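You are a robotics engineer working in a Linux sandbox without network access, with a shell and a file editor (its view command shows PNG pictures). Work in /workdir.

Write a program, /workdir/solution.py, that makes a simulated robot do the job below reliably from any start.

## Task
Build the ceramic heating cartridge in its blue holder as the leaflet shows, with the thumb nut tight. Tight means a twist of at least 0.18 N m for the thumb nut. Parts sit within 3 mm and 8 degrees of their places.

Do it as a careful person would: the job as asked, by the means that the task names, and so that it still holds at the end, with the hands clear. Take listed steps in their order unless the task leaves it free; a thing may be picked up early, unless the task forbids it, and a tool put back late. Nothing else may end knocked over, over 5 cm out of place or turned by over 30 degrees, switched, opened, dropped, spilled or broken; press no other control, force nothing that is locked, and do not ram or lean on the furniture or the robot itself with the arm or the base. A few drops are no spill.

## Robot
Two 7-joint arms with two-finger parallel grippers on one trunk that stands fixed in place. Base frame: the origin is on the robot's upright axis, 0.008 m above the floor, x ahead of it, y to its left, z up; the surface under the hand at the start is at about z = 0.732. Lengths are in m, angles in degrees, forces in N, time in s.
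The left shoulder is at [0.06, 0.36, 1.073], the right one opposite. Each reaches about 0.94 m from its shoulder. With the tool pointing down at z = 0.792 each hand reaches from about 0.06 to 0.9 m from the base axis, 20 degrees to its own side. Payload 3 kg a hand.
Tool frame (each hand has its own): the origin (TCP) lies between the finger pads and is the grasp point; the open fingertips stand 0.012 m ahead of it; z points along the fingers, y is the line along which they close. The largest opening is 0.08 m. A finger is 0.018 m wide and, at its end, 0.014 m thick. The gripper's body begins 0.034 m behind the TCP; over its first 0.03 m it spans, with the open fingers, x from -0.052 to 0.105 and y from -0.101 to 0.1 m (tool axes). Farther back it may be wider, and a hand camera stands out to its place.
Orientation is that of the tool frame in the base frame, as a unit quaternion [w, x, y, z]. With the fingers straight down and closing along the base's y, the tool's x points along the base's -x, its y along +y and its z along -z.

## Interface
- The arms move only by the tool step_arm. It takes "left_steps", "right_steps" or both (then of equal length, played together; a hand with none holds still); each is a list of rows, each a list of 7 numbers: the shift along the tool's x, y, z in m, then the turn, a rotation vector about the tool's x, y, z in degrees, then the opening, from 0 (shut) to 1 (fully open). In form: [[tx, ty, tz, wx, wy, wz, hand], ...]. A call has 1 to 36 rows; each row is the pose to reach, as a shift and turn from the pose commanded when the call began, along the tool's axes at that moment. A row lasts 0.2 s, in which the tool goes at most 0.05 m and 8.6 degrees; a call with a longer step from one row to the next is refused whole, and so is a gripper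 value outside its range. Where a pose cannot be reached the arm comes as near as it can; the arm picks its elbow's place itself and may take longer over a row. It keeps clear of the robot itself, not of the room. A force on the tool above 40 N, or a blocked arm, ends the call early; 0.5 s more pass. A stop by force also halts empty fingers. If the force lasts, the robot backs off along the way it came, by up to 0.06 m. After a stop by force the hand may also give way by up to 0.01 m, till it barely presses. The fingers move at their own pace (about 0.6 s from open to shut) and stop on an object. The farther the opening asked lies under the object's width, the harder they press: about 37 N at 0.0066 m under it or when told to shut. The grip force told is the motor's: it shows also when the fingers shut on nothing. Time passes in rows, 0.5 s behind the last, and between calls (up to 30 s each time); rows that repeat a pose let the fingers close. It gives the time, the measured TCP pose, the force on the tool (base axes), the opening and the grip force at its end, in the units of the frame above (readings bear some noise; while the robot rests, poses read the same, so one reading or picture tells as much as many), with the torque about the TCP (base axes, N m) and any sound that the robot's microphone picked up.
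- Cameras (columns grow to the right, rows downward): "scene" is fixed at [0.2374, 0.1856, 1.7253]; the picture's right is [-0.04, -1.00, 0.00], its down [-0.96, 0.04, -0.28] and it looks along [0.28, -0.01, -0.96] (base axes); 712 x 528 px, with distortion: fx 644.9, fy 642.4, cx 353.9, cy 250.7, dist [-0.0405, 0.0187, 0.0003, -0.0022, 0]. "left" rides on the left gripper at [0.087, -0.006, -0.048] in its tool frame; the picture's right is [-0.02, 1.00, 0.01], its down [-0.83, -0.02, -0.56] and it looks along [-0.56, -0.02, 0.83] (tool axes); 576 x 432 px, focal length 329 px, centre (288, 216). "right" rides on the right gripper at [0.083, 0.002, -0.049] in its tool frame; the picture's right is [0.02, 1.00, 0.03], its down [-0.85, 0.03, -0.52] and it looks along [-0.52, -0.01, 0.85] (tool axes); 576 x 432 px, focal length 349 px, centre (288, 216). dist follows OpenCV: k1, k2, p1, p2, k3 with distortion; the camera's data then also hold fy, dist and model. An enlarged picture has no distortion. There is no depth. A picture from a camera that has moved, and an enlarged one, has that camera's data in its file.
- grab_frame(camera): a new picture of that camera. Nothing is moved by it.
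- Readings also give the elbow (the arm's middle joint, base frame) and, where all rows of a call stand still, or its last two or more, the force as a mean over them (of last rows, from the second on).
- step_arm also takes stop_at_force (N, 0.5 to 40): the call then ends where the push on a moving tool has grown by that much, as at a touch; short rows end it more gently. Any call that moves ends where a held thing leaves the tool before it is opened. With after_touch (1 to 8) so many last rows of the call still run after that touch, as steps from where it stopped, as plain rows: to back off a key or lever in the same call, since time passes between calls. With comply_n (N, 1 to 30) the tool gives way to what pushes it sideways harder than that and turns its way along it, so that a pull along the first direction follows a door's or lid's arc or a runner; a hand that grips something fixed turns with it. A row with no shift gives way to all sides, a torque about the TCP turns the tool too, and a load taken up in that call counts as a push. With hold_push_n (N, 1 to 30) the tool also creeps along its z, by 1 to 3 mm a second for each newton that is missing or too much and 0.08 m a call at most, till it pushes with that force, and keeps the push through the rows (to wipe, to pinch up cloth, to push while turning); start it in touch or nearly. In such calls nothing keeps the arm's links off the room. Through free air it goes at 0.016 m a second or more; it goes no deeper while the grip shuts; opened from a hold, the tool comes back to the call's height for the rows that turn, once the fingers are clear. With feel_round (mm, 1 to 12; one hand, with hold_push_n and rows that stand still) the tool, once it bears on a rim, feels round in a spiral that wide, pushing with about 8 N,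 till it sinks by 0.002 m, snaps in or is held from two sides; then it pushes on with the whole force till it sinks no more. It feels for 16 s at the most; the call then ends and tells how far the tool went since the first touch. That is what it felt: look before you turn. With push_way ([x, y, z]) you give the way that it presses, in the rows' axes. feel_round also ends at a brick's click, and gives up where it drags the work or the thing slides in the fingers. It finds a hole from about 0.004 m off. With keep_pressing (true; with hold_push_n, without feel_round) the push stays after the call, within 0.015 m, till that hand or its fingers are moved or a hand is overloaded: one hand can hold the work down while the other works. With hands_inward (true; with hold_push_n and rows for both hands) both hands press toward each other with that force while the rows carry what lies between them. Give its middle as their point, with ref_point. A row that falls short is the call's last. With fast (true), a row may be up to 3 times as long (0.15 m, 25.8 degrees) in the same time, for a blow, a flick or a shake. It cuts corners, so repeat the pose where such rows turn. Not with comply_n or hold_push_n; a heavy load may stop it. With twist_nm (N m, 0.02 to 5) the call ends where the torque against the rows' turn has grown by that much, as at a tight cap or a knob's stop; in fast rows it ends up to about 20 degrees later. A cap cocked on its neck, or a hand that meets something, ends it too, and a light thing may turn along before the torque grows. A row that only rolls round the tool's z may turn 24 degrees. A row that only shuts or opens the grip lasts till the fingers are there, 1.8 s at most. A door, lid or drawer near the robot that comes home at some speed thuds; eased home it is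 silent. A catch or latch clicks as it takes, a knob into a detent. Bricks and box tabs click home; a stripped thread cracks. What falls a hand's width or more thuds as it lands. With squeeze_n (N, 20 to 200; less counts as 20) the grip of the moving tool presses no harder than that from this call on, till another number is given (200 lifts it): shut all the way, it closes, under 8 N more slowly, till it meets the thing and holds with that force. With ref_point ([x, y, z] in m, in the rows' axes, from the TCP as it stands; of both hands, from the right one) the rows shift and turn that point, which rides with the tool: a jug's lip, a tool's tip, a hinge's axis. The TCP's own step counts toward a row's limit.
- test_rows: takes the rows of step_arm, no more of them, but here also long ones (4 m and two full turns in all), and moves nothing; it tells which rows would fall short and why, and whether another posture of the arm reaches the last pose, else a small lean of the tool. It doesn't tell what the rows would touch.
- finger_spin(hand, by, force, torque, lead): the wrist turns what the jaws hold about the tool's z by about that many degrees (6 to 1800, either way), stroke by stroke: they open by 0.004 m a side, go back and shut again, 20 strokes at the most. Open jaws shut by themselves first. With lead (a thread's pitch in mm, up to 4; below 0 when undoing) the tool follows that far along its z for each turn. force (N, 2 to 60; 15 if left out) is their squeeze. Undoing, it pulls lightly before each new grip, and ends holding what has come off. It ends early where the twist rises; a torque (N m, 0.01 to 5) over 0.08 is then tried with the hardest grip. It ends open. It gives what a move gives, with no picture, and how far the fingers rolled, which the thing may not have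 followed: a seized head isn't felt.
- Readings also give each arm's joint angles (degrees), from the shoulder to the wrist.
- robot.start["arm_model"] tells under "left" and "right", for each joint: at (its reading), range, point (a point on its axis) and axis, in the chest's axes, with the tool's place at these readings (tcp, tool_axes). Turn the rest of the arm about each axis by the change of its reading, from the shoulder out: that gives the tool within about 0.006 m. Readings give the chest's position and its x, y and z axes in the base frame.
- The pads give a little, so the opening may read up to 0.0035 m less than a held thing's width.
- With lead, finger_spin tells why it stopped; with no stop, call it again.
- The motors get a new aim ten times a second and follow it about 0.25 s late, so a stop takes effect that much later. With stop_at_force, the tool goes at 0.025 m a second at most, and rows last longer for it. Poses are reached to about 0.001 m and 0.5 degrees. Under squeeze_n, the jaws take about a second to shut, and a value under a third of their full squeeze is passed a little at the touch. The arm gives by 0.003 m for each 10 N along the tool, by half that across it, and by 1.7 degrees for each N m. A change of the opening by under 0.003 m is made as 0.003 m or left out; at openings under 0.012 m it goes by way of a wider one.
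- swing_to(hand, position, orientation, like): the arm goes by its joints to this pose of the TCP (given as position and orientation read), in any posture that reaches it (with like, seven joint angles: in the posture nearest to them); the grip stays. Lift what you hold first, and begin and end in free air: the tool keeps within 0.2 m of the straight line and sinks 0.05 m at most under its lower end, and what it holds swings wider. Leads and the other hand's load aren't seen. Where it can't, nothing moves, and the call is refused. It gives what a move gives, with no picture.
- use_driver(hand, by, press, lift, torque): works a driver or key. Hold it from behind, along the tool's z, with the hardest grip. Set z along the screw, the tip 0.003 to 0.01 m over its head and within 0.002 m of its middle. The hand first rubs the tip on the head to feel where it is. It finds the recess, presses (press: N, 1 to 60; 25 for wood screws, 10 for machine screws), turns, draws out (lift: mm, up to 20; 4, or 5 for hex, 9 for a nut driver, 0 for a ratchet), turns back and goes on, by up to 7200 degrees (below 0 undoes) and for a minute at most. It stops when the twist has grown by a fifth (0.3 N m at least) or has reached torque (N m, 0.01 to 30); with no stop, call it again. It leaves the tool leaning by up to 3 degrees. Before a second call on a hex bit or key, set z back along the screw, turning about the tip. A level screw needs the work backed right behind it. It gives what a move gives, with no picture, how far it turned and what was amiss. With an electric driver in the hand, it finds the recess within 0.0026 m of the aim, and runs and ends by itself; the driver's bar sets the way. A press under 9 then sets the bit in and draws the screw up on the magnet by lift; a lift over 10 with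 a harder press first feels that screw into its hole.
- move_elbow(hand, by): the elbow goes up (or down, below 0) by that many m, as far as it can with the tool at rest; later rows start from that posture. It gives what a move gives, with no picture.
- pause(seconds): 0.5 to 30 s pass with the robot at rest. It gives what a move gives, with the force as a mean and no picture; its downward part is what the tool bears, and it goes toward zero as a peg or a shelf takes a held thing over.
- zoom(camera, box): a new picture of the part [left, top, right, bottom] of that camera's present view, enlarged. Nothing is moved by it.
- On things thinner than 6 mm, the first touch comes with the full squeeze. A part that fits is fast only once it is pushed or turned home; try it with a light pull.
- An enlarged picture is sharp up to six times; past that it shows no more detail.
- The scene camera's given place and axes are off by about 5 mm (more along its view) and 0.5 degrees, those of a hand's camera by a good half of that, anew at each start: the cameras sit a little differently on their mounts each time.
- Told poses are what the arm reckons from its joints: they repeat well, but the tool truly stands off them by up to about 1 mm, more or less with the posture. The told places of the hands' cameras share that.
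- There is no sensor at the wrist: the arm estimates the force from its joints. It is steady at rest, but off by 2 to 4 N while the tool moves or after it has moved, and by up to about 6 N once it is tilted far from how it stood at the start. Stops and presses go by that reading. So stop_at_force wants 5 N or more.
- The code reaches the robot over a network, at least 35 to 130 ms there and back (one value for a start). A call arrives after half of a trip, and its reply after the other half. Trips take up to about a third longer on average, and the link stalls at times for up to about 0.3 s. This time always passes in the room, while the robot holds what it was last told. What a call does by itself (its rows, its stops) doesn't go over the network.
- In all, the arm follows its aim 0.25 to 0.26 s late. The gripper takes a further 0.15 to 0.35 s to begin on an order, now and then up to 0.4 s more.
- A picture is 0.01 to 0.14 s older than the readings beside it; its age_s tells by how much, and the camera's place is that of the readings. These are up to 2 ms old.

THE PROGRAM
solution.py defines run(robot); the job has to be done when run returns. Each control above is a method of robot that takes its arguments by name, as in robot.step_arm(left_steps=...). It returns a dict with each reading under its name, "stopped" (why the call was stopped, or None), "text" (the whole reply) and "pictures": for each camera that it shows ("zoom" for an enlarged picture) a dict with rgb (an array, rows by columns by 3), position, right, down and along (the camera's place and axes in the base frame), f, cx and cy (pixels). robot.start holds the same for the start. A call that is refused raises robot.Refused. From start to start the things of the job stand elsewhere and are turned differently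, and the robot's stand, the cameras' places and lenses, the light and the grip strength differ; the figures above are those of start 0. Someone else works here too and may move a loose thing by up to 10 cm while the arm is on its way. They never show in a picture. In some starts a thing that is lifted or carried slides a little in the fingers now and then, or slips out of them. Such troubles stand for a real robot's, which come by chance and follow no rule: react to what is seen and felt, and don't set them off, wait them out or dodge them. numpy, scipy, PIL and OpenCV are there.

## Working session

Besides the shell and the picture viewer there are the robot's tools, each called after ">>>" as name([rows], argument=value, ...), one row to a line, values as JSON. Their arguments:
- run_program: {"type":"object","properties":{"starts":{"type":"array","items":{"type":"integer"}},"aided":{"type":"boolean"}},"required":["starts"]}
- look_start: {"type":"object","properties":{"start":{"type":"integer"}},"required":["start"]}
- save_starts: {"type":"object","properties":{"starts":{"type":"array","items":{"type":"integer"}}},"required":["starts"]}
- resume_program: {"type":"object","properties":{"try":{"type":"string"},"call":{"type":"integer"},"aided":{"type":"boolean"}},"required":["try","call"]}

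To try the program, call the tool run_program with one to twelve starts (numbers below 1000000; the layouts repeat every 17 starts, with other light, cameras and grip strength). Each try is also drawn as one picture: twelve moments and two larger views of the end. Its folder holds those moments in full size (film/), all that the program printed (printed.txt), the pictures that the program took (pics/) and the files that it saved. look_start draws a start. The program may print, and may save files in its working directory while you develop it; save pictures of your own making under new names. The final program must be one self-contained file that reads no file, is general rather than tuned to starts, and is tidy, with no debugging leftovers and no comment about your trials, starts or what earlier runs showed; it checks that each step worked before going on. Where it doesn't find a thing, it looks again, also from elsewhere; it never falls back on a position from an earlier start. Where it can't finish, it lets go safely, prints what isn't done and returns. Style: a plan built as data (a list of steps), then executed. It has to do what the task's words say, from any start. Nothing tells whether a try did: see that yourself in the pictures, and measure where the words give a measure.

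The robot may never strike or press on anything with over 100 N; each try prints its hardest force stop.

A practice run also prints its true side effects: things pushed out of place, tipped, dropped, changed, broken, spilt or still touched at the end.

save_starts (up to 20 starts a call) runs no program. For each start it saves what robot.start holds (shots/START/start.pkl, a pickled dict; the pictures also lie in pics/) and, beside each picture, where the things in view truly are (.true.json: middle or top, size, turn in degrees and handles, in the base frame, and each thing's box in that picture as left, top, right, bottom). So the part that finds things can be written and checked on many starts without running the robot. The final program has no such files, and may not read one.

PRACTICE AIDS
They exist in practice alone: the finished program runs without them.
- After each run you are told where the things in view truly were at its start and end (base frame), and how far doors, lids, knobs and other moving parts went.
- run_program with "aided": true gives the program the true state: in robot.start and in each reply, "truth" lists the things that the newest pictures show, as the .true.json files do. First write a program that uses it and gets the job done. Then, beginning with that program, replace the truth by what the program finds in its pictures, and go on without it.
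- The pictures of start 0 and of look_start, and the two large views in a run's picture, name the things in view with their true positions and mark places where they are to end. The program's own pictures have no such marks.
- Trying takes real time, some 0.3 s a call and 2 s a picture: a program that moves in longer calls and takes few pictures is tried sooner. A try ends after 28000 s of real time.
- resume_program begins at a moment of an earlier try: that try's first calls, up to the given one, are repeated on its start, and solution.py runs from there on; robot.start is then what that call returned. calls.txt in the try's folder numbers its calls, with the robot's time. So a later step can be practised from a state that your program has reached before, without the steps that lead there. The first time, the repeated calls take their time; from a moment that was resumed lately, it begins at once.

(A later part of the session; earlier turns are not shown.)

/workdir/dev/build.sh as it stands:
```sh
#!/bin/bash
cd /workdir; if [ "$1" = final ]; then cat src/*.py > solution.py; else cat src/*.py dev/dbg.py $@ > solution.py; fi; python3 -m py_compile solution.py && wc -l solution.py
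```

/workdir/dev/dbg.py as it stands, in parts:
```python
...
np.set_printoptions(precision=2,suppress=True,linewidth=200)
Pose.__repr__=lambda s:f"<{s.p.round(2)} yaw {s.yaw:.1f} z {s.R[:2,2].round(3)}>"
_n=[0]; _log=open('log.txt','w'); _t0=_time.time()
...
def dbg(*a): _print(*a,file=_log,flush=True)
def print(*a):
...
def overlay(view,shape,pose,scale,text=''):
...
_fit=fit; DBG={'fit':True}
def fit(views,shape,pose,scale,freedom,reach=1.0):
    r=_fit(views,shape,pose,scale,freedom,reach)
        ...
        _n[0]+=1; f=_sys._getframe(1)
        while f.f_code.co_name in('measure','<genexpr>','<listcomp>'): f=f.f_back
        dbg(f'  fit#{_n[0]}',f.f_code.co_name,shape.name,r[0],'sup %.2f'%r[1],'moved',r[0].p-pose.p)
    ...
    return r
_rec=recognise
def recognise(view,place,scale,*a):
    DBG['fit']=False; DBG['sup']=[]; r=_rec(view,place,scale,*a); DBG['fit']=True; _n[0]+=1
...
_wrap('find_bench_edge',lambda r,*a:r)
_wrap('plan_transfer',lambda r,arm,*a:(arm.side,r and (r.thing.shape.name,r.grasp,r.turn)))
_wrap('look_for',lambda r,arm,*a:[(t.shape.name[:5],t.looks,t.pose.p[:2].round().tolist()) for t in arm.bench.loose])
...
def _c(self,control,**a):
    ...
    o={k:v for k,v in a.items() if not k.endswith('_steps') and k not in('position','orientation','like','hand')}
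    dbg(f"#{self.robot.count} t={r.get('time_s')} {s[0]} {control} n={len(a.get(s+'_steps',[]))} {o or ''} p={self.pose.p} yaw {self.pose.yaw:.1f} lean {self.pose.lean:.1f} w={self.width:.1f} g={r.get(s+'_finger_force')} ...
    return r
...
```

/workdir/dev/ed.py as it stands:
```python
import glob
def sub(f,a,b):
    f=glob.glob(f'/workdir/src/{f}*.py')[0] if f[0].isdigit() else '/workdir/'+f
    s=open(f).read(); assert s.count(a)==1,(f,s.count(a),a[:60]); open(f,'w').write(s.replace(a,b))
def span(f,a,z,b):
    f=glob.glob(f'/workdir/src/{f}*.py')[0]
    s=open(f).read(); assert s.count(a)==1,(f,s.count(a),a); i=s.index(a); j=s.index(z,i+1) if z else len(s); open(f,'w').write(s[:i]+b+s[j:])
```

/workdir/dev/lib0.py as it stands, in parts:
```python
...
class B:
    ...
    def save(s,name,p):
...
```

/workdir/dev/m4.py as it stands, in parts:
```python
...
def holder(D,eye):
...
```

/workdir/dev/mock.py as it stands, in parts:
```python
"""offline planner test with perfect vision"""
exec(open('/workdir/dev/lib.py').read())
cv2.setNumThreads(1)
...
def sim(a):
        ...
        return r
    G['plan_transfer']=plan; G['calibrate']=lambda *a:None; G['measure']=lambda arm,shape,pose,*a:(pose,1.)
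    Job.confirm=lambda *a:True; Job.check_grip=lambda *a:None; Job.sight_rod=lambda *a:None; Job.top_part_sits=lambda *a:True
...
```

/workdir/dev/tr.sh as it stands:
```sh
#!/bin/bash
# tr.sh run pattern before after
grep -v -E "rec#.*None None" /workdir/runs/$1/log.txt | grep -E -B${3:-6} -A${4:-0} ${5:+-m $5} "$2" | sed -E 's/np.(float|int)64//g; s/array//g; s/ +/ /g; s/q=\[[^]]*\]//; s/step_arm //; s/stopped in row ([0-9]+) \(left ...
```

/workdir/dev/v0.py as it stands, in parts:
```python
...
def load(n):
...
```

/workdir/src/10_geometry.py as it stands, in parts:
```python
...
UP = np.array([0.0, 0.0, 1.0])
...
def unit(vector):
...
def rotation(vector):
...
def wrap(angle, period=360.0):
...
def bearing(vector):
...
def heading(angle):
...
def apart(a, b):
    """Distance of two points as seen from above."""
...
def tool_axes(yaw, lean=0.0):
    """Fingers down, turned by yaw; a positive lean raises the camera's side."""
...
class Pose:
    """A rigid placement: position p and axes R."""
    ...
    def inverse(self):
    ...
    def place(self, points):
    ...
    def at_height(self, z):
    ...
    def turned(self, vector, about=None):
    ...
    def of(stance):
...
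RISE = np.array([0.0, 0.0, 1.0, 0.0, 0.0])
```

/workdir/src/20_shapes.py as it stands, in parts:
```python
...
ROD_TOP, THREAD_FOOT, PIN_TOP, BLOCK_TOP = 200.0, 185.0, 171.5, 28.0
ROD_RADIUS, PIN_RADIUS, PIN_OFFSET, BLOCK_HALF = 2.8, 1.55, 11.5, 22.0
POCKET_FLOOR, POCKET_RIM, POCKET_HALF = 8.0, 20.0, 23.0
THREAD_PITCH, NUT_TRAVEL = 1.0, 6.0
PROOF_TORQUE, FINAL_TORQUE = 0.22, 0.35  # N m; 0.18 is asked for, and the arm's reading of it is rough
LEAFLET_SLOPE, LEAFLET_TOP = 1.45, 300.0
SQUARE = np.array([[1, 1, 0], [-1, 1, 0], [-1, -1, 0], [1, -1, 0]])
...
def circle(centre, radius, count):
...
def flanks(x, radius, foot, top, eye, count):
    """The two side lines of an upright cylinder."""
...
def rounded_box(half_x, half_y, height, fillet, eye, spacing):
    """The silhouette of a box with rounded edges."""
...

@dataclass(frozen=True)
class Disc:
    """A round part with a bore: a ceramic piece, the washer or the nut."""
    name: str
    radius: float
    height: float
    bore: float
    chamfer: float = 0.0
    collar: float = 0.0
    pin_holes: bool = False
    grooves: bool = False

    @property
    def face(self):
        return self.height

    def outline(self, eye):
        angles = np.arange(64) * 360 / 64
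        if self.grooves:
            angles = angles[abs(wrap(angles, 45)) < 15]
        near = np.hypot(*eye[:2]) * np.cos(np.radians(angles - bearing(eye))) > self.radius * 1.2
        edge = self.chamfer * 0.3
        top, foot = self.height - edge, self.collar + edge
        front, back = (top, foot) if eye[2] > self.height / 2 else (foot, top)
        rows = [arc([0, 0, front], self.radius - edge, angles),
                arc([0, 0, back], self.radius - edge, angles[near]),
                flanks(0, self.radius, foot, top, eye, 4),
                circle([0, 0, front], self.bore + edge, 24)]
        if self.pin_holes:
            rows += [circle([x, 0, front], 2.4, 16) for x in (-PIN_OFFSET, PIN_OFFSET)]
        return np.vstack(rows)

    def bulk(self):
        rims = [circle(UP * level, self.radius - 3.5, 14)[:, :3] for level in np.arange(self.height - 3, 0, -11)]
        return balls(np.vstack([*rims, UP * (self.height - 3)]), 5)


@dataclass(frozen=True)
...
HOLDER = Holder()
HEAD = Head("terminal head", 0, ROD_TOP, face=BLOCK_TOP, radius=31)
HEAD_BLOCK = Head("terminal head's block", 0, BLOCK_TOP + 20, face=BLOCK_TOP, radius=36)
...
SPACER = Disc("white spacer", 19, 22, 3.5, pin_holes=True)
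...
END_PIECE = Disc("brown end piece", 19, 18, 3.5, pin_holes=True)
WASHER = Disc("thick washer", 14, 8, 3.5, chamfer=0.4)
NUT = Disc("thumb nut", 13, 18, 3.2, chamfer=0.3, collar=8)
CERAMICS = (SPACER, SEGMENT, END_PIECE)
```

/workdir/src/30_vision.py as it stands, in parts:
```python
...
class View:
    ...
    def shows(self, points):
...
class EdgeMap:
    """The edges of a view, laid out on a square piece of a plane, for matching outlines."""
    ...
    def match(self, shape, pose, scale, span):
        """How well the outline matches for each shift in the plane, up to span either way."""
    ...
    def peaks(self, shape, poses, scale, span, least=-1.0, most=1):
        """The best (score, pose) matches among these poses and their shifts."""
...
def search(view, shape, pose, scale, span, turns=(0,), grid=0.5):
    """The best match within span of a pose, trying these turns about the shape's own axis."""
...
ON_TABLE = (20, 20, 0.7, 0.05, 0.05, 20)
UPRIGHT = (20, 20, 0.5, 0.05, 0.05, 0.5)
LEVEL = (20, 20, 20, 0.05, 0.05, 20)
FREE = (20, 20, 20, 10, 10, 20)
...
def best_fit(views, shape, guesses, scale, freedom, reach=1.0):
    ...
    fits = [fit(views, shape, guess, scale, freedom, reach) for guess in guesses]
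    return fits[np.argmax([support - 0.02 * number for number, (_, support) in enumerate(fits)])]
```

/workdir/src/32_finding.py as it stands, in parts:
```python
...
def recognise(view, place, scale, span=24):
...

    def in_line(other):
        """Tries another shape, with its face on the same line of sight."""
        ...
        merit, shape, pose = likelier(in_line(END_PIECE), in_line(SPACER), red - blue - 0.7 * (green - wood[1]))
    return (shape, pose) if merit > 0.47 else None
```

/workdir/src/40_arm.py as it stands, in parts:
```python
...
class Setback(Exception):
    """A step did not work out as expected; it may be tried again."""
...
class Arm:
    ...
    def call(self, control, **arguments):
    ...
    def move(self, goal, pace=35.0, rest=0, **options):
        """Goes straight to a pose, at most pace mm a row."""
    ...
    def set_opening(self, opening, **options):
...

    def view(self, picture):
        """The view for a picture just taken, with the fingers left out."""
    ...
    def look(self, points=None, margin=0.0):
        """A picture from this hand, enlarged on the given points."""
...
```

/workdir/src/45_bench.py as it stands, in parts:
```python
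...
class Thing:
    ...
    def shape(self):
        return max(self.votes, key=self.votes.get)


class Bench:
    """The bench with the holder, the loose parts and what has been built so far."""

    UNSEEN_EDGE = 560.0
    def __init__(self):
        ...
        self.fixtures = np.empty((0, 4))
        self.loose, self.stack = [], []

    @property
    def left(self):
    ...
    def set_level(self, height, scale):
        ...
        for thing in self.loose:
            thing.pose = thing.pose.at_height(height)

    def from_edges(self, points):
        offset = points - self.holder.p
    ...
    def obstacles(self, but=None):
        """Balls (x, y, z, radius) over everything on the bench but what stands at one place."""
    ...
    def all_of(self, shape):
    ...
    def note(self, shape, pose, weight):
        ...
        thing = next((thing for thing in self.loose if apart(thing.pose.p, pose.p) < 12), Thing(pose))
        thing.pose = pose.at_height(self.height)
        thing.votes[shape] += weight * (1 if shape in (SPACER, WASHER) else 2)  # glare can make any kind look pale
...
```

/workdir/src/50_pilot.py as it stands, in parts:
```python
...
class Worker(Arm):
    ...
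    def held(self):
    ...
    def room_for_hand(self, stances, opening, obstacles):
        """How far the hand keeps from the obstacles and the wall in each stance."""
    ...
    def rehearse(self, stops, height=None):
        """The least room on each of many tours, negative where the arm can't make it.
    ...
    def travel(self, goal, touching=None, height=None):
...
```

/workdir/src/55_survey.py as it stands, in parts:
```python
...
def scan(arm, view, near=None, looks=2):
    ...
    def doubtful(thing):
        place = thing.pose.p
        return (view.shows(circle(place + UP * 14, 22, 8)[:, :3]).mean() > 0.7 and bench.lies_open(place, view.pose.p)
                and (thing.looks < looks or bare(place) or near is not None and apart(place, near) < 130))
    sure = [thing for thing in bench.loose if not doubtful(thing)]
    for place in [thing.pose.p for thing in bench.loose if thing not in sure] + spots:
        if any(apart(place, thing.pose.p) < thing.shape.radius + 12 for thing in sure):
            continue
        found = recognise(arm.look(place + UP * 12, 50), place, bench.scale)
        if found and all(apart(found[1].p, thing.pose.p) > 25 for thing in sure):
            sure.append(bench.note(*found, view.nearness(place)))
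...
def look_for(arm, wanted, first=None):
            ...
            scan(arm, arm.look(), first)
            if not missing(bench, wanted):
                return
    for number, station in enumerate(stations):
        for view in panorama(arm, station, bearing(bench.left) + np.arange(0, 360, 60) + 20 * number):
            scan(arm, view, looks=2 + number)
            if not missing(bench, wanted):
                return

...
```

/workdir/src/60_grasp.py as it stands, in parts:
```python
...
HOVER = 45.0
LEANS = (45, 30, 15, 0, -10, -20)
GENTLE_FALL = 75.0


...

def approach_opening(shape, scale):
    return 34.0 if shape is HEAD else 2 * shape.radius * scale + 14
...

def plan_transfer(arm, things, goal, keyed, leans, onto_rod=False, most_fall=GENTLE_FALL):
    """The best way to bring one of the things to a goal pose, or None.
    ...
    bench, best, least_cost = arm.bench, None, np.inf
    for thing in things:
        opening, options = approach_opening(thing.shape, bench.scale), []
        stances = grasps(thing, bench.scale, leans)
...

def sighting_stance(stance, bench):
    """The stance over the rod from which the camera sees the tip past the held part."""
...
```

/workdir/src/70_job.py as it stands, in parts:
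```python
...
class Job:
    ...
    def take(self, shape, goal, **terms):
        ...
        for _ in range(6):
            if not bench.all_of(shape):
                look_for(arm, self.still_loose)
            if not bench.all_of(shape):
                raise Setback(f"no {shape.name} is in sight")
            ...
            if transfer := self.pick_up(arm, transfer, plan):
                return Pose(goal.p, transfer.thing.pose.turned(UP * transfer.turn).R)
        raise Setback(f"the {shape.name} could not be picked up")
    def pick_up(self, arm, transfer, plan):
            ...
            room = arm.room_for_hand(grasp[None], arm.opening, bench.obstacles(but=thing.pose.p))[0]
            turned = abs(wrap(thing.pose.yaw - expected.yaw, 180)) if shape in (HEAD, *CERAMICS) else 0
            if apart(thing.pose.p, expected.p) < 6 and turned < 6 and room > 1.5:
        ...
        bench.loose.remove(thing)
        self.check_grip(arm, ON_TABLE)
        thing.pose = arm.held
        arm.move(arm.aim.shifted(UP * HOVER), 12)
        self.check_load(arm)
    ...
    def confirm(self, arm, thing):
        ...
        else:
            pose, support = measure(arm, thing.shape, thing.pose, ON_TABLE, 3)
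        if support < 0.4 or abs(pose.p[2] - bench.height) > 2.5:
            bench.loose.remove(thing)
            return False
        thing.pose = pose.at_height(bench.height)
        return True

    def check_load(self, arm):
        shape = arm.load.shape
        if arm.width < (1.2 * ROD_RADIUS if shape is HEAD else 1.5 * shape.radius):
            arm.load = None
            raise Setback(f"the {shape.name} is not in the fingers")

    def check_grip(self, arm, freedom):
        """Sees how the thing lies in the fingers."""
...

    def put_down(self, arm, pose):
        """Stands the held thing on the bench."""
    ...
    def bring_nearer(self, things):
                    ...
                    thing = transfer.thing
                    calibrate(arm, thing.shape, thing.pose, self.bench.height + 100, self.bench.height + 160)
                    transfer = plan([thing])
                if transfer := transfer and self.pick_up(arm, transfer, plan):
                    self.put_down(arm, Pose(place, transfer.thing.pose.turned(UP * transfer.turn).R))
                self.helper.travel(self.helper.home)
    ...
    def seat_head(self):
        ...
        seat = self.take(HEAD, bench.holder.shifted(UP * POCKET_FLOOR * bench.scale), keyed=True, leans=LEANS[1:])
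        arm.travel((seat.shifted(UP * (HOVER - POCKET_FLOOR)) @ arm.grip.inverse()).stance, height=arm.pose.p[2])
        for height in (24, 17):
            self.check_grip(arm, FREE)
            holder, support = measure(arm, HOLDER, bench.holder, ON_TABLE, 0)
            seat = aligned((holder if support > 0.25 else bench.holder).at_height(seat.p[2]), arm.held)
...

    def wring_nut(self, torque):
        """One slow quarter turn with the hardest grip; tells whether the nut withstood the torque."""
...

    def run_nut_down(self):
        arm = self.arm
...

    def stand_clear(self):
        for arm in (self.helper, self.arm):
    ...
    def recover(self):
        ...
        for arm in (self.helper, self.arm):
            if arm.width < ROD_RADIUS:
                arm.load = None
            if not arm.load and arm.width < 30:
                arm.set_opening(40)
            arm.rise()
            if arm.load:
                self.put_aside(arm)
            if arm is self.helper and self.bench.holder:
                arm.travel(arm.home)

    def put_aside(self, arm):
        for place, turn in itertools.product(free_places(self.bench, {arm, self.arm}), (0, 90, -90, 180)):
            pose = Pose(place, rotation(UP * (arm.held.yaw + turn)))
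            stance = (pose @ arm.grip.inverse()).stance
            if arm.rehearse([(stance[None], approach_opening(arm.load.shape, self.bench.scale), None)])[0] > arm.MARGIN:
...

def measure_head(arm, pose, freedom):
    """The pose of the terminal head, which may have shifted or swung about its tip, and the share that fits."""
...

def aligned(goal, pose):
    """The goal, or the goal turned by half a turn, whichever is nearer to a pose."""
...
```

```bash
cd /workdir && cat > /tmp/e2.py <<'EOF'
import sys; sys.path.insert(0,'/workdir/dev')
from ed import *
sub('20','PROOF_TORQUE, FINAL_TORQUE = 0.22, 0.35','PROOF_TORQUE, FINAL_TORQUE = 0.2, 0.4')
span('70','    def wring_nut','    def stand_clear','''    def feel_twists(self):
        """Rolls the hand through a quarter turn in small steps, and yields the twist felt at rest after each."""
        arm = self.arm
        start = Pose(arm.aim.p, tool_axes(arm.easy_yaw + 45))
        arm.move(start)
        for roll in range(5, 95, 5):
            arm.move(start @ Pose(R=rotation(UP * roll)))
            yield arm.moment[2]

    def run_nut_down(self):
        arm = self.arm
        for _ in range(5):
            self.reach_for_nut()
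            reply = arm.call("finger_spin", hand=arm.side, by=1080, lead=THREAD_PITCH, torque=PROOF_TORQUE)
            arm.set_opening(arm.opening)
            arm.glide(np.array([*arm.pose.at_height(self.bench.travel_height).p, arm.easy_yaw, 0]))
            if reply["stopped"] and self.find_top_part():
                return
        raise Setback("the thumb nut does not run down")

    def tighten_nut(self):
        """Runs the nut down, then wrings it with the hardest grip till it is well tight or the fingers slip."""
        arm = self.arm
        self.run_nut_down()
        self.reach_for_nut()
        start, opening = arm.aim, arm.opening
        idle, proofs = list(arm.twists(start)), 0
        for _ in range(6):
            arm.move(start)
            arm.set_opening(0)
            felt, withstood = [], 0.0
            for twist, offset in zip(arm.twists(start), idle):
                felt.append(twist - offset)
                withstood = max(withstood, sum(felt[-3:]) / 3)
                if withstood > FINAL_TORQUE:
                    break
            arm.set_opening(opening)
            proofs += withstood > PROOF_TORQUE
            if withstood > FINAL_TORQUE or proofs == 3:
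                print(f"The thumb nut withstands {withstood:.2f} N m.")
                return arm.rise()
        raise Setback("the thumb nut does not get tight")

    def check_nut(self):
        if not self.find_top_part():
            raise Setback("the thumb nut is not seen down on the washer")

''')
span('70','    def feel_twists','    def run_nut_down','')
sub('40','''    @property
    def joints(self):''','''    @property
    def moment(self):
        return np.array(self.readings[f"{self.side}_moment"])

    @property
    def joints(self):''')
sub('40','''    def view(self, picture):''','''    def twists(self, start):
        """Rolls the upright tool on by a quarter turn in small steps, and yields the twist felt after each."""
        for roll in range(5, 95, 5):
            self.move(start @ Pose(R=rotation(UP * roll)))
            yield self.moment[2]

    def view(self, picture):''')
span('70','def measure_head','def aligned','''def measure_head(arm, pose, freedom, lifts=(0,)):
    """The pose of the terminal head, which may have shifted or swung about its tip, and the share that fits."""
    views, scale, guesses = head_views(arm, pose), arm.bench.scale, [pose]
    for lifted in (pose.shifted(UP * lift) for lift in lifts):
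        shifted = search(views[0], HEAD_BLOCK, lifted, scale, 24, range(-40, 41, 5), 1.0)
        tip = lifted.place(UP * ROD_TOP * scale)
        guesses += [shifted, shifted.turned(np.degrees(np.cross(unit(lifted.p - tip), unit(shifted.p - tip))))]
    return best_fit(views, HEAD, guesses, scale, freedom, 2.5)


''')
sub('30','support - 0.02 * number','support - 0.01 * number')
span('70','    def check_grip','    def put_down','''    def check_grip(self, arm, freedom=FREE):
        """Sees how the thing lies in the fingers; once off the bench, it may have slid down in them."""
        self.check_load(arm)
        shape = arm.load.shape
        slides = np.arange(0, min(shape.height, 25) if freedom is FREE else 1, 4)
        if shape is HEAD:
            pose, support = measure_head(arm, arm.held, freedom, -slides)
        else:
            pose, support = measure(arm, shape, arm.held, freedom, 10, lifts=-slides[:4])
        if support < 0.45:
            raise Setback(f"the {shape.name} does not lie in the fingers as it should")
        arm.grip = arm.pose.inverse() @ pose

''')
sub('70','''        arm.travel((seat.shifted(UP * (HOVER - POCKET_FLOOR)) @ arm.grip.inverse()).stance, height=arm.pose.p[2])
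        for height in (24, 17):
            self.check_grip(arm, FREE)
''','''        self.check_grip(arm)
        over_seat = (seat.shifted(UP * (HOVER - POCKET_FLOOR)) @ arm.grip.inverse()).stance
        arm.travel(over_seat, height=over_seat[2])
        for height in (24, 17):
            self.check_grip(arm)
''')
sub('70','''            self.check_grip(arm, FREE)
            self.sight_rod()''','''            self.check_grip(arm)
            self.sight_rod()''')
sub('dev/dbg.py',"in('measure','<genexpr>','<listcomp>')","in('measure','measure_head','best_fit','<genexpr>','<listcomp>')")
sub('dev/dbg.py',"_rec=recognise\n",'''_bf=best_fit
def best_fit(views,shape,guesses,scale,freedom,reach=1.0):
    on=DBG['fit']; DBG['fit']=False
    if on: DBG['sup']=[]
    r=_bf(views,shape,guesses,scale,freedom,reach); DBG['fit']=on
    if on: _show(views,shape,guesses[0],scale,r,DBG['sup'])
    return r
_rec=recognise
''')
s=open('/workdir/dev/dbg.py').read(); i=s.index('def fit('); j=s.index('_bf=best_fit')
s=s[:i]+'''def _show(views,shape,pose,scale,r,more=''):
    _n[0]+=1; f=_sys._getframe(2)
    while f.f_code.co_name in('measure','measure_head','best_fit','<genexpr>','<listcomp>'): f=f.f_back
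    dbg(f'  fit#{_n[0]}',f.f_code.co_name,shape.name,r[0],'sup %.2f'%r[1],'moved',r[0].p-pose.p,more)
    for k,v in enumerate(views):
        _Im.fromarray(overlay(v,shape,r[0],scale,f'{_n[0]} {shape.name} {r[1]:.2f}')).save(f'fit{_n[0]:03d}_{k}.jpg',quality=88)
def fit(views,shape,pose,scale,freedom,reach=1.0):
    r=_fit(views,shape,pose,scale,freedom,reach)
    if DBG['fit']: _show(views,shape,pose,scale,r)
    else: DBG['sup'].append(round(r[1],2))
    return r
'''+s[j:]
s=s.replace("F={self.force} q=","F={self.force} M={self.moment[2]} q=")
open('/workdir/dev/dbg.py','w').write(s)
sub('dev/mock.py',"lambda arm,shape,pose,*a:(pose,1.)","lambda arm,shape,pose,*a,**k:(pose,1.)")
EOF
python3 /tmp/e2.py && dev/build.sh; R=runs/025_start114; python3 dev/mont.py /tmp/m.png 3 400 $R/fit203_0.jpg $R/fit207_0.jpg $R/fit233_0.jpg $R/fit265_0.jpg $(grep -h "rec#.*thumb nut" $R/log.txt | sed -E 's/.*rec#([0-9]+).*/\1/' | head -2 | xargs printf "$R/fit%03d_0.jpg ")
```

```text
1808 solution.py
```

View /tmp/m.png

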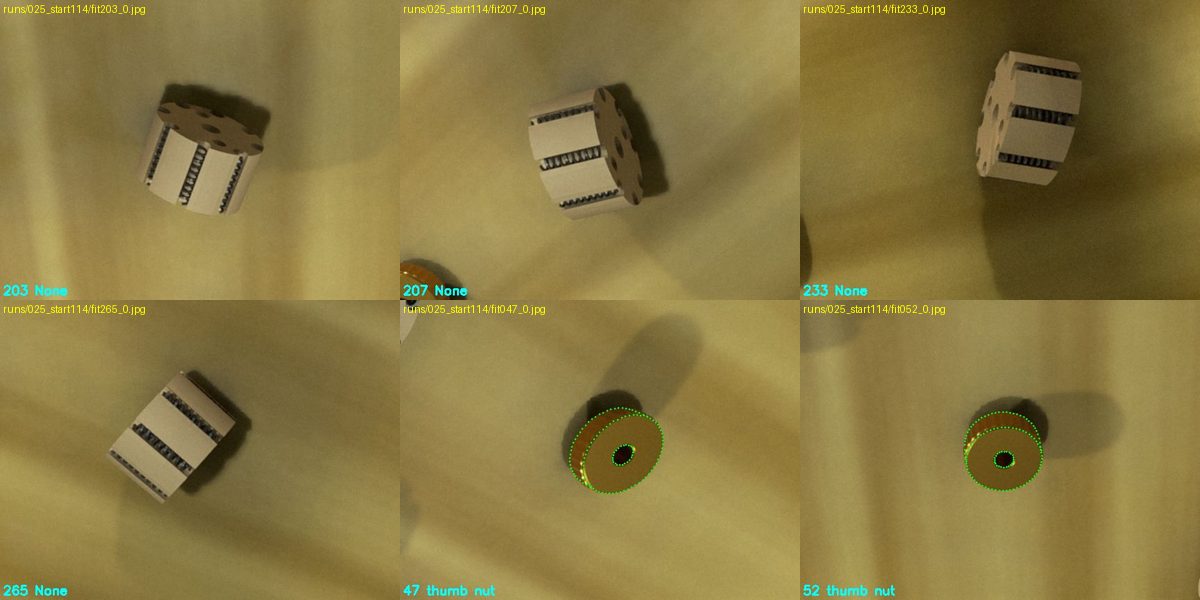

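```bash
cd /workdir && cat > /tmp/e3.py <<'EOF'
import sys; sys.path.insert(0,'/workdir/dev')
from ed import *
# shapes
sub('20','THREAD_PITCH, NUT_TRAVEL = 1.0, 6.0','THREAD_PITCH, NUT_TRAVEL, COLLAR_RADIUS = 1.0, 6.0, 7.0')
sub('20','''        return self.height

    def outline(self, eye):
        angles = np.arange(64) * 360 / 64
''','''        return self.height

    @property
    def middle(self):
        return UP * (self.collar + self.height) / 2

    @property
    def plain(self):
        """What is known of its looks when it has rolled about its axis."""
        return replace(self, pin_holes=False, grooves=False)

    @property
    def fallen_tilts(self):
        """The tilts at which it can come to rest after a fall."""
        return (90, 180, np.degrees(np.arctan2(self.collar, self.radius - COLLAR_RADIUS))) if self.collar else (90,)

    def rims(self):
        rims = [(self.height, self.radius), (self.collar, self.radius), (0, COLLAR_RADIUS)]
        return np.vstack([circle(UP * level, radius, 36)[:, :3] for level, radius in rims])

    def outline(self, eye):
        angles = np.arange(64) * 360 / 64
''')
sub('20','''                circle([0, 0, front], self.bore + edge, 24)]
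''','''                circle(UP * top * (front == top), self.bore + edge, 24)]
        if self.collar and front == foot:
            rows += [circle([0, 0, 0], COLLAR_RADIUS, 32), flanks(0, COLLAR_RADIUS, 0, self.collar, eye, 4)]
''')
sub('20','''    radius: float

    def outline(self, eye):
        rows = [rounded_box(BLOCK''','''    radius: float
    middle = np.zeros(3)

    @staticmethod
    def rims():
        return SQUARE * BLOCK_HALF

    def outline(self, eye):
        rows = [rounded_box(BLOCK''')
s=open('/workdir/src/20_shapes.py').read()
open('/workdir/src/20_shapes.py','w').write(s+'''

def resting(shape, place, axes, scale):
    """The pose in which a part with these axes touches a level surface, its middle over a place on it."""
    lowest = np.min(shape.rims() @ axes[2]) * scale
    return Pose(place - axes @ shape.middle * scale, axes).at_height(place[2] - lowest)
''')
# finding
span('32','def recognise(view','    def in_line','''def merit_of(view, shape, guess, scale, freedom):
    """How well a shape, fitted from a guess at the right height, explains a view; and its pose."""
    pose, support = fit([view], shape, guess, scale, freedom, 1.5)
    in_view = view.shows(view.outline(shape, pose, scale)[0]).mean()
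    return support * in_view - 0.04 * abs(pose.p[2] - guess.p[2]), pose


def fallen_matches(view, shape, place, scale, span):
    """(merit, shape, pose) for each way in which a part may have come to lie near a place."""
    edges = EdgeMap(view, Pose(place + UP * shape.radius), span + 2.5 * shape.radius, 0.8)
    for tilt in shape.fallen_tilts:
        poses = [resting(shape, place, rotation(UP * yaw) @ rotation([0, tilt, 0]), scale)
                 for yaw in range(0, 1 if tilt == 180 else 360 if shape.collar else 180, 6)]
        merit, pose = merit_of(view, shape.plain, edges.peaks(shape.plain, poses, scale, span)[0][1], scale, FALLEN)
        yield merit, shape, pose


def recognise(view, place, scale, fallen=(), span=24):
    """The kind and pose of the part near a place, or None. It stands upright, unless its kind is among the fallen."""
    def trial(shape, guess):
        merit, pose = merit_of(view, shape, guess, scale, ON_TABLE)
        return merit, shape, pose

''')
sub('32','''    return (shape, pose) if merit > 0.47 else None''','''    others = [match for other in fallen if other is not HEAD for match in fallen_matches(view, other, place, scale, span)]
    merit, shape, pose = max([(merit, shape, pose), *others], key=lambda match: match[0])
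    return (shape, pose) if merit > 0.47 else None''')
sub('30','UPRIGHT = (','FALLEN = (20, 20, 0.7, 1, 1, 20)\nUPRIGHT = (')
# bench
sub('45','''        return max(self.votes, key=self.votes.get)
''','''        return max(self.votes, key=self.votes.get)

    @property
    def upright(self):
        return self.pose.tilt < 30
''')
sub('45','''        self.loose, self.stack = [], []
''','''        self.loose, self.stack = [], []
        self.fallen, self.last_fall = set(), None  # the kinds that may not stand upright, and where one was lost
''')
sub('45','''            thing.pose = thing.pose.at_height(height)

''','''            thing.pose = self.grounded(thing.shape, thing.pose)

    def under(self, point):
        return np.append(point[:2], self.height)

    def grounded(self, shape, pose):
        return pose.at_height(resting(shape, self.under(pose.p), pose.R, self.scale).p[2])

''')
sub('45','thing.pose = pose.at_height(self.height)','thing.pose = self.grounded(shape, pose)')
# survey
sub('55','''        place = thing.pose.p
''','''        place = bench.under(thing.pose.p)
''')
sub('55','for place in [thing.pose.p for thing','for place in [bench.under(thing.pose.p) for thing')
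sub('55','place, bench.scale)\n','place, bench.scale, bench.fallen)\n')
sub('55','''            if not missing(bench, wanted):
                return


def missing''','''            if not missing(bench, wanted):
                return
        if number:
            bench.fallen.update(missing(bench, wanted))


def missing''')
# grasp
span('60','@dataclass\nclass Transfer','def approach_opening','''@dataclass
class Transfer:
    """The stance in which a thing is taken, and the pose in which it is to arrive."""
    thing: Thing
    grasp: np.ndarray
    arrival: Pose


''')
sub('60','LEANS = (45, 30, 15, 0, -10, -20)\n','LEANS = (45, 30, 15, 0, -10, -20)\nLEAST_LEAN, MOST_LEAN, LEANING_HEIGHT = -25.0, 50.0, 18.0  # what the hand can do so near the bench\n')
sub('60','''def plan_transfer(arm''','''def righting_grasps(thing, bench):
    """The stances in which the fingers could take a fallen thing so as to tip it up."""
    x, y, z = thing.pose.place(thing.shape.middle * bench.scale)
    yaws = range(0, 360, 15) if thing.pose.tilt > 160 else [bearing(thing.pose.R[:, 2])]
    spare = max(MOST_LEAN - LEAST_LEAN - thing.pose.tilt, 0)
    return np.array([[x, y, max(z, bench.height + LEANING_HEIGHT - 2 * (lean < 45)), yaw + 180 * (lean < 0), lean]
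                     for yaw in yaws for lean in {LEAST_LEAN, LEAST_LEAN + spare, MOST_LEAN - spare, MOST_LEAN}])


def righted(pose, stance):
    """The axes of a held thing, once the hand has leant as far as it can to bring it upright."""
    hinge, axis, lean = heading(stance[3] + 90), pose.R[:, 2], stance[4]
    needed = np.degrees(np.arctan2(np.cross(axis, UP) @ hinge, axis[2])) if pose.tilt < 160 else -180 * np.sign(lean)
    return rotation(hinge * np.clip(needed, LEAST_LEAN - lean, MOST_LEAN - lean)) @ pose.R


def plan_transfer(arm''')
span('60','    for thing in things:\n        opening','def sighting_stance','''    for thing in (thing for thing in things if thing.upright or not onto_rod):
        opening, options = approach_opening(thing.shape, bench.scale), []
        stances = grasps(thing, bench.scale, leans) if thing.upright else righting_grasps(thing, bench)
        rooms = arm.room_for_hand(stances, opening, bench.obstacles(but=thing.pose.p))
        for stance in stances[rooms >= arm.MARGIN]:
            grip, depth, fall = Pose.of(stance).inverse() @ thing.pose, 0, 0
            if onto_rod:
                depth = min(guided_depth(grip, bench.scale), bench.bare_rod)
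                fall = bench.bare_rod - depth
                if fall > most_fall:
                    continue
            cost = max(fall - 40, 0) + abs(stance[4]) / 2 + abs(wrap(stance[3] - arm.pose.yaw)) / 20
            unturned = resting(thing.shape, goal.p, righted(thing.pose, stance), bench.scale)
            for turn in wrap(goal.yaw - thing.pose.yaw + np.array([0, 180])) if keyed else (0, -70, 70, -140, 140):
                arrival = unturned.turned(UP * turn, goal.p)
                end = arrival.shifted(-UP * depth) @ grip.inverse()
                options.append((cost + abs(turn) / 30, stance, arrival, end.stance))
        options.sort(key=lambda option: option[0])
        for first in range(0, len(options), 60):
            costs, starts, arrivals, ends = map(np.array, zip(*options[first:first + 60]))
            if costs[0] >= least_cost - 5:
                break
            over_goal = sighting_stance(ends, bench) if onto_rod else ends + RISE * HOVER
            rooms = arm.rehearse([(starts + RISE * HOVER, opening, None), (starts, opening, thing.pose.p),
                                  (starts + RISE * HOVER, opening, thing.pose.p), (over_goal, opening, thing.pose.p),
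                                  (ends, opening, goal.p)])
            costs = np.where(rooms >= arm.MARGIN, costs + 2 * np.maximum(15 - rooms, 0), np.inf)
            if costs.min() < least_cost:
                best, least_cost = Transfer(thing, starts[costs.argmin()], arrivals[costs.argmin()]), costs.min()
    return best


''')
# job
sub('70','''            if not bench.all_of(shape):
                look_for(arm, self.still_loose)
''','''            if bench.last_fall is not None or not bench.all_of(shape):
                place, bench.last_fall = bench.last_fall, None
                look_for(arm, self.still_loose, place)
''')
sub('70','for _ in range(6):\n            if bench.last_fall','for _ in range(8):\n            if bench.last_fall')
sub('70','return Pose(goal.p, transfer.thing.pose.turned(UP * transfer.turn).R)','return transfer.arrival')
sub('70','self.put_down(arm, Pose(place, transfer.thing.pose.turned(UP * transfer.turn).R))','self.put_down(arm, transfer.arrival)')
sub('70','''abs(wrap(thing.pose.yaw - expected.yaw, 180)) if shape in (HEAD, *CERAMICS) else 0''','''max(abs(wrap(thing.pose.yaw - expected.yaw, 180)), abs(thing.pose.tilt - expected.tilt))''')
sub('70','''        self.check_grip(arm, ON_TABLE)
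        thing.pose = arm.held
''','''        if thing.upright:
            self.check_grip(arm, ON_TABLE)
''')
sub('70','''        else:
            pose, support = measure(arm, thing.shape, thing.pose, ON_TABLE, 3)
        if support < 0.4 or abs(pose.p[2] - bench.height) > 2.5:
            bench.loose.remove(thing)
            return False
        thing.pose = pose.at_height(bench.height)
        return True
''','''        elif thing.upright:
            pose, support = measure(arm, thing.shape, thing.pose, ON_TABLE, 3)
        else:
            pose, support = measure(arm, thing.shape.plain, thing.pose, FALLEN, 0)
        thing.pose = bench.grounded(thing.shape, pose)
        if support < 0.4 or abs(pose.p[2] - thing.pose.p[2]) > 2.5:
            bench.loose.remove(thing)
        return thing in bench.loose
''')
sub('70','''            arm.load = None
            raise Setback(f"the {shape.name} is not in the fingers")''','''            self.bench.fallen.add(shape)
            arm.load, self.bench.last_fall = None, self.bench.under(arm.pose.p)
            raise Setback(f"the {shape.name} is not in the fingers")''')
sub('70','''                    calibrate(arm, thing.shape, thing.pose, self.bench.height + 100, self.bench.height + 160)
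''','''                    if thing.upright:
                        calibrate(arm, thing.shape, thing.pose, self.bench.height + 100, self.bench.height + 160)
                    else:
                        calibrate(arm, HOLDER, self.bench.holder, SURVEY_HEIGHT - 40, SURVEY_HEIGHT + 20)
''')
span('70','            if arm.width < ROD_RADIUS:','            if not arm.load and','''            if arm.load:
                arm.set_opening(0)
                with contextlib.suppress(Setback):
                    self.check_load(arm)
''')
sub('70','''            pose = Pose(place, rotation(UP * (arm.held.yaw + turn)))
''','''            axes = rotation(UP * turn) @ righted(arm.held, arm.pose.stance)
            pose = resting(arm.load.shape, place, axes, self.bench.scale)
''')
sub('dev/dbg.py','r.grasp,r.turn)','r.grasp,r.arrival)')
sub('dev/dbg.py','yaw {s.yaw:.1f} z {s.R[:2,2].round(3)}>','yaw {s.yaw:.1f} tilt {s.tilt:.1f}>')
EOF
python3 /tmp/e3.py && cat > dev/t6.py <<'EOF'

def _drop(job,shape,n):
    rng=np.random.default_rng(n); arm,b=job.arm,job.bench
    job.take(shape,Pose(b.holder.p+UP*220),keyed=False,leans=(15,0),onto_rod=True,most_fall=300) if 0 else None
    b.stack=[SPACER]*7; job.parts=[SPACER]*7+[HEAD,*STACK]
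    try: job.take(shape,Pose(b.holder.p+UP*220),keyed=False,leans=(15,0),onto_rod=True)
    finally: b.stack=[]; job.parts=[HEAD,*STACK]
    for p in free_places(b,{arm}):
        S=arm.reachable([[*p[:2],b.height+(55 if shape.pin_holes else rng.uniform(60,120)),y,arm.pose.lean+(80 if shape is not NUT else rng.uniform(40,75))] for y in rng.permutation(12)*30])
        if len(S): break
    arm.travel(S[0]); arm.set_opening(60); arm.call('pause',seconds=2)
    arm.look(); print('dropped',[(t['centre'],t['size'],t['yaw']) for t in DBG.get('truth',[]) if t['name']==shape.name and apart(np.array(t['centre'])*1e3,p)<90])
    arm.rise(); job.recover()
PLAN[4:]=[Step('drop',_drop,(s,n)) for n,s in enumerate([NUT,NUT,NUT,NUT,END_PIECE,END_PIECE,WASHER,WASHER,SPACER])]
EOF
dev/build.sh dev/t6.py; W=150 dev/tr.sh 025_start112 "PRINT Trouble with 'put a thick" 4 4 | grep -v "^ rec"
```

```text
1913 solution.py
#439 t=475.2 l n=3 p=[625. 297.4 764.6] yaw 29.9 lean 15.1 w=28.8 g=23.3 F=[-0.1 1.3 -0.6]  
 fit#277 best_fit thick washer <[625.04 297.04 749.28] yaw 0.0 z [-0. -0.]> sup 0.80 moved [0.23 0.13 0.11]
#441 t=476.7 l n=4 p=[624.9 297.6 808.6] yaw 29.9 lean 15.1 w=28.8 g=23.4 F=[-0.3 0.7 0. ]  
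#442 t=479.3 l n=15 p=[612.1 290.6 1026.3] yaw 29.9 lean 15.1 w=0.0 g=19.0 F=[-0.7 0.2 -1.6]  STOP10: the held thing left the tool; 
PRINT Trouble with 'put a thick washer on the rod': the left arm was stopped on its way: STOP10: the held thing left the tool; 
#443 t=480.1 r n=1 p=[450. -449.8 1091.6] yaw 20.0 lean -0.1 w=79.9 g=0.1 F=[0.1 1.1 0.1]  
#444 t=481.7 l n=3 p=[612.3 290.3 1026.4] yaw 29.9 lean 15.1 w=40.0 g=0.0 F=[-0.7 0.1 -1.4]  
#445 t=484.3 l n=10 p=[501.6 306.3 1061.7] yaw 95.3 lean -0.2 w=40.0 g=0.1 F=[0.1 0.5 -1.9]  
--
#458 t=494.8 l n=3 p=[659.6 347.9 765.1] yaw 105.0 lean 14.7 w=28.8 g=24.1 F=[-2.3 0. -0.1]  
 fit#285 best_fit thick washer <[659.76 347.92 749.07] yaw -0.0 z [0. -0.]> sup 0.76 moved [-0.2 0.17 -0.1 ]
#460 t=496.3 l n=4 p=[659.3 347.6 809.4] yaw 105.0 lean 14.7 w=28.8 g=24.4 F=[-2. -0.5 0.1]  
#461 t=497.5 l n=20 p=[659. 348.1 872.1] yaw 105.0 lean 14.7 w=0.0 g=18.8 F=[-1.3 0. -1.6]  STOP3: the held thing left the tool; 
PRINT Trouble with 'put a thick washer on the rod': the left arm was stopped on its way: STOP3: the held thing left the tool; 
#462 t=498.2 r n=1 p=[450. -449.8 1091.6] yaw 20.0 lean -0.1 w=79.9 g=0.1 F=[0.3 -1.1 2.2]  
#463 t=500.0 l n=3 p=[659. 348.3 872.2] yaw 105.0 lean 14.7 w=40.0 g=0.1 F=[-1.5 -0.1 -1.7]  
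#464 t=503.2 l n=13 p=[658.7 348.4 1025.5] yaw 105.0 lean 14.7 w=40.0 g=0.0 F=[-1. -0.7 0.2]  
#465 t=505.0 l n=6 p=[501.3 306.1 1061.7] yaw 95.5 lean -0.2 w=40.0 g=0.0 F=[-0.3 1.4 -2.6]  
```

>>> run_program(starts=[0,114], aided=true)

```text
start 0: the program ran to its end; ended at 199 s after 156 calls; force stops 0; side effects: none; picture: runs/027_start0/film.png
truly, at the start (base frame, m): terminal head middle [0.581, 0.374, 0.832], turned 145.0 degrees; white spacer middle [0.455, 0.036, 0.743], turned -6.0 degrees; white spacer middle [0.549, -0.019, 0.743], turned -20.0 degrees; wound segment middle [0.642, 0.276, 0.743], turned -119.0 degrees; wound segment middle [0.456, 0.297, 0.743], turned -61.0 degrees; wound segment middle [0.594, 0.135, 0.743], turned -146.0 degrees; wound segment middle [0.675, 0.063, 0.743], turned 99.0 degrees; brown end piece middle [0.417, 0.139, 0.741], turned 7.0 degrees; thick washer middle [0.763, -0.013, 0.736], turned 139.0 degrees; thumb nut middle [0.679, 0.159, 0.741], turned 83.0 degrees
truly, at the end (base frame, m): white spacer middle [0.455, 0.036, 0.743], turned -6.0 degrees; white spacer middle [0.549, -0.019, 0.743], turned -20.0 degrees; wound segment middle [0.456, 0.297, 0.743], turned -61.0 degrees; wound segment middle [0.594, 0.135, 0.743], turned -146.0 degrees; wound segment middle [0.675, 0.063, 0.743], turned 99.0 degrees; brown end piece middle [0.417, 0.139, 0.741], turned 7.0 degrees; thick washer middle [0.763, -0.013, 0.736], turned 139.0 degrees; thumb nut middle [0.514, 0.045, 0.741], turned 67.0 degrees; round cover middle [0.694, -0.411, 0.898], turned -88.0 degrees; small boiler middle [0.705, -0.41, 0.808], turned -88.0 degrees; cartridge leaflet middle [0.851, 0.294,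 0.868], turned -84.0 degrees
dropped [([0.514, 0.045, 0.741], [0.026, 0.025, 0.018], 67.0)]
Trouble with 'drop': neither hand can get at the thumb nut
Trouble with 'drop': neither hand can get at the thumb nut
Trouble with 'drop': neither hand can get at the thumb nut
Trouble with 'drop': neither hand can get at the thumb nut
Not done: drop; drop; drop; drop; drop; drop; drop; drop

start 114: the program ran to its end; ended at 296 s after 273 calls; force stops 0; side effects: cart nut was dropped, not set down; picture: runs/027_start114/film.png
truly, at the start (base frame, m): terminal head middle [0.372, 0.215, 0.834], turned -98.0 degrees; white spacer middle [0.405, 0.459, 0.747], turned 175.0 degrees; white spacer middle [0.443, 0.265, 0.747], turned 124.0 degrees; wound segment middle [0.636, -0.08, 0.747], turned -40.0 degrees; wound segment middle [0.445, 0.035, 0.747], turned -50.0 degrees; wound segment middle [0.537, 0.356, 0.747], turned 90.0 degrees; wound segment middle [0.533, 0.096, 0.747], turned 56.0 degrees; brown end piece middle [0.445, 0.34, 0.745], turned -16.0 degrees; thick washer middle [0.611, 0.261, 0.74], turned -85.0 degrees; thumb nut middle [0.542, -0.012, 0.745], turned -121.0 degrees; cartridge leaflet middle [0.796, 0.313, 0.869], turned -83.0 degrees; copper short element middle [0.772, -0.186, 0.802], turned -85.0 degrees
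truly, at the end (base frame, m): terminal head middle [0.372, 0.215, 0.834], turned -98.0 degrees; white spacer middle [0.443, 0.265, 0.747], turned 124.0 degrees; wound segment middle [0.636, -0.08, 0.747], turned -40.0 degrees; wound segment middle [0.445, 0.035, 0.747], turned -50.0 degrees; wound segment middle [0.533, 0.096, 0.747], turned 56.0 degrees; brown end piece middle [0.445, 0.34, 0.745], turned -16.0 degrees; thick washer middle [0.611, 0.261, 0.74], turned -85.0 degrees; thumb nut middle [0.633, 0.033, 0.747], turned 22.0 degrees; round cover middle [0.702, -0.394, 0.901], turned -85.0 degrees; small boiler middle [0.713, -0.393, 0.812], turned -85.0 degrees; cartridge leaflet middle [0.796, 0.313, 0.869], turned -83.0 degrees
dropped [([0.594, 0.03, 0.747], [0.025, 0.024, 0.018], 93.0)]
dropped [([0.633, 0.033, 0.747], [0.025, 0.024, 0.018], 22.0)]
Trouble with 'drop': neither hand can get at the thumb nut
Trouble with 'drop': neither hand can get at the thumb nut
Trouble with 'drop': neither hand can get at the thumb nut
Trouble with 'drop': neither hand can get at the thumb nut
Not done: drop; drop; drop; drop; drop; drop; drop
```

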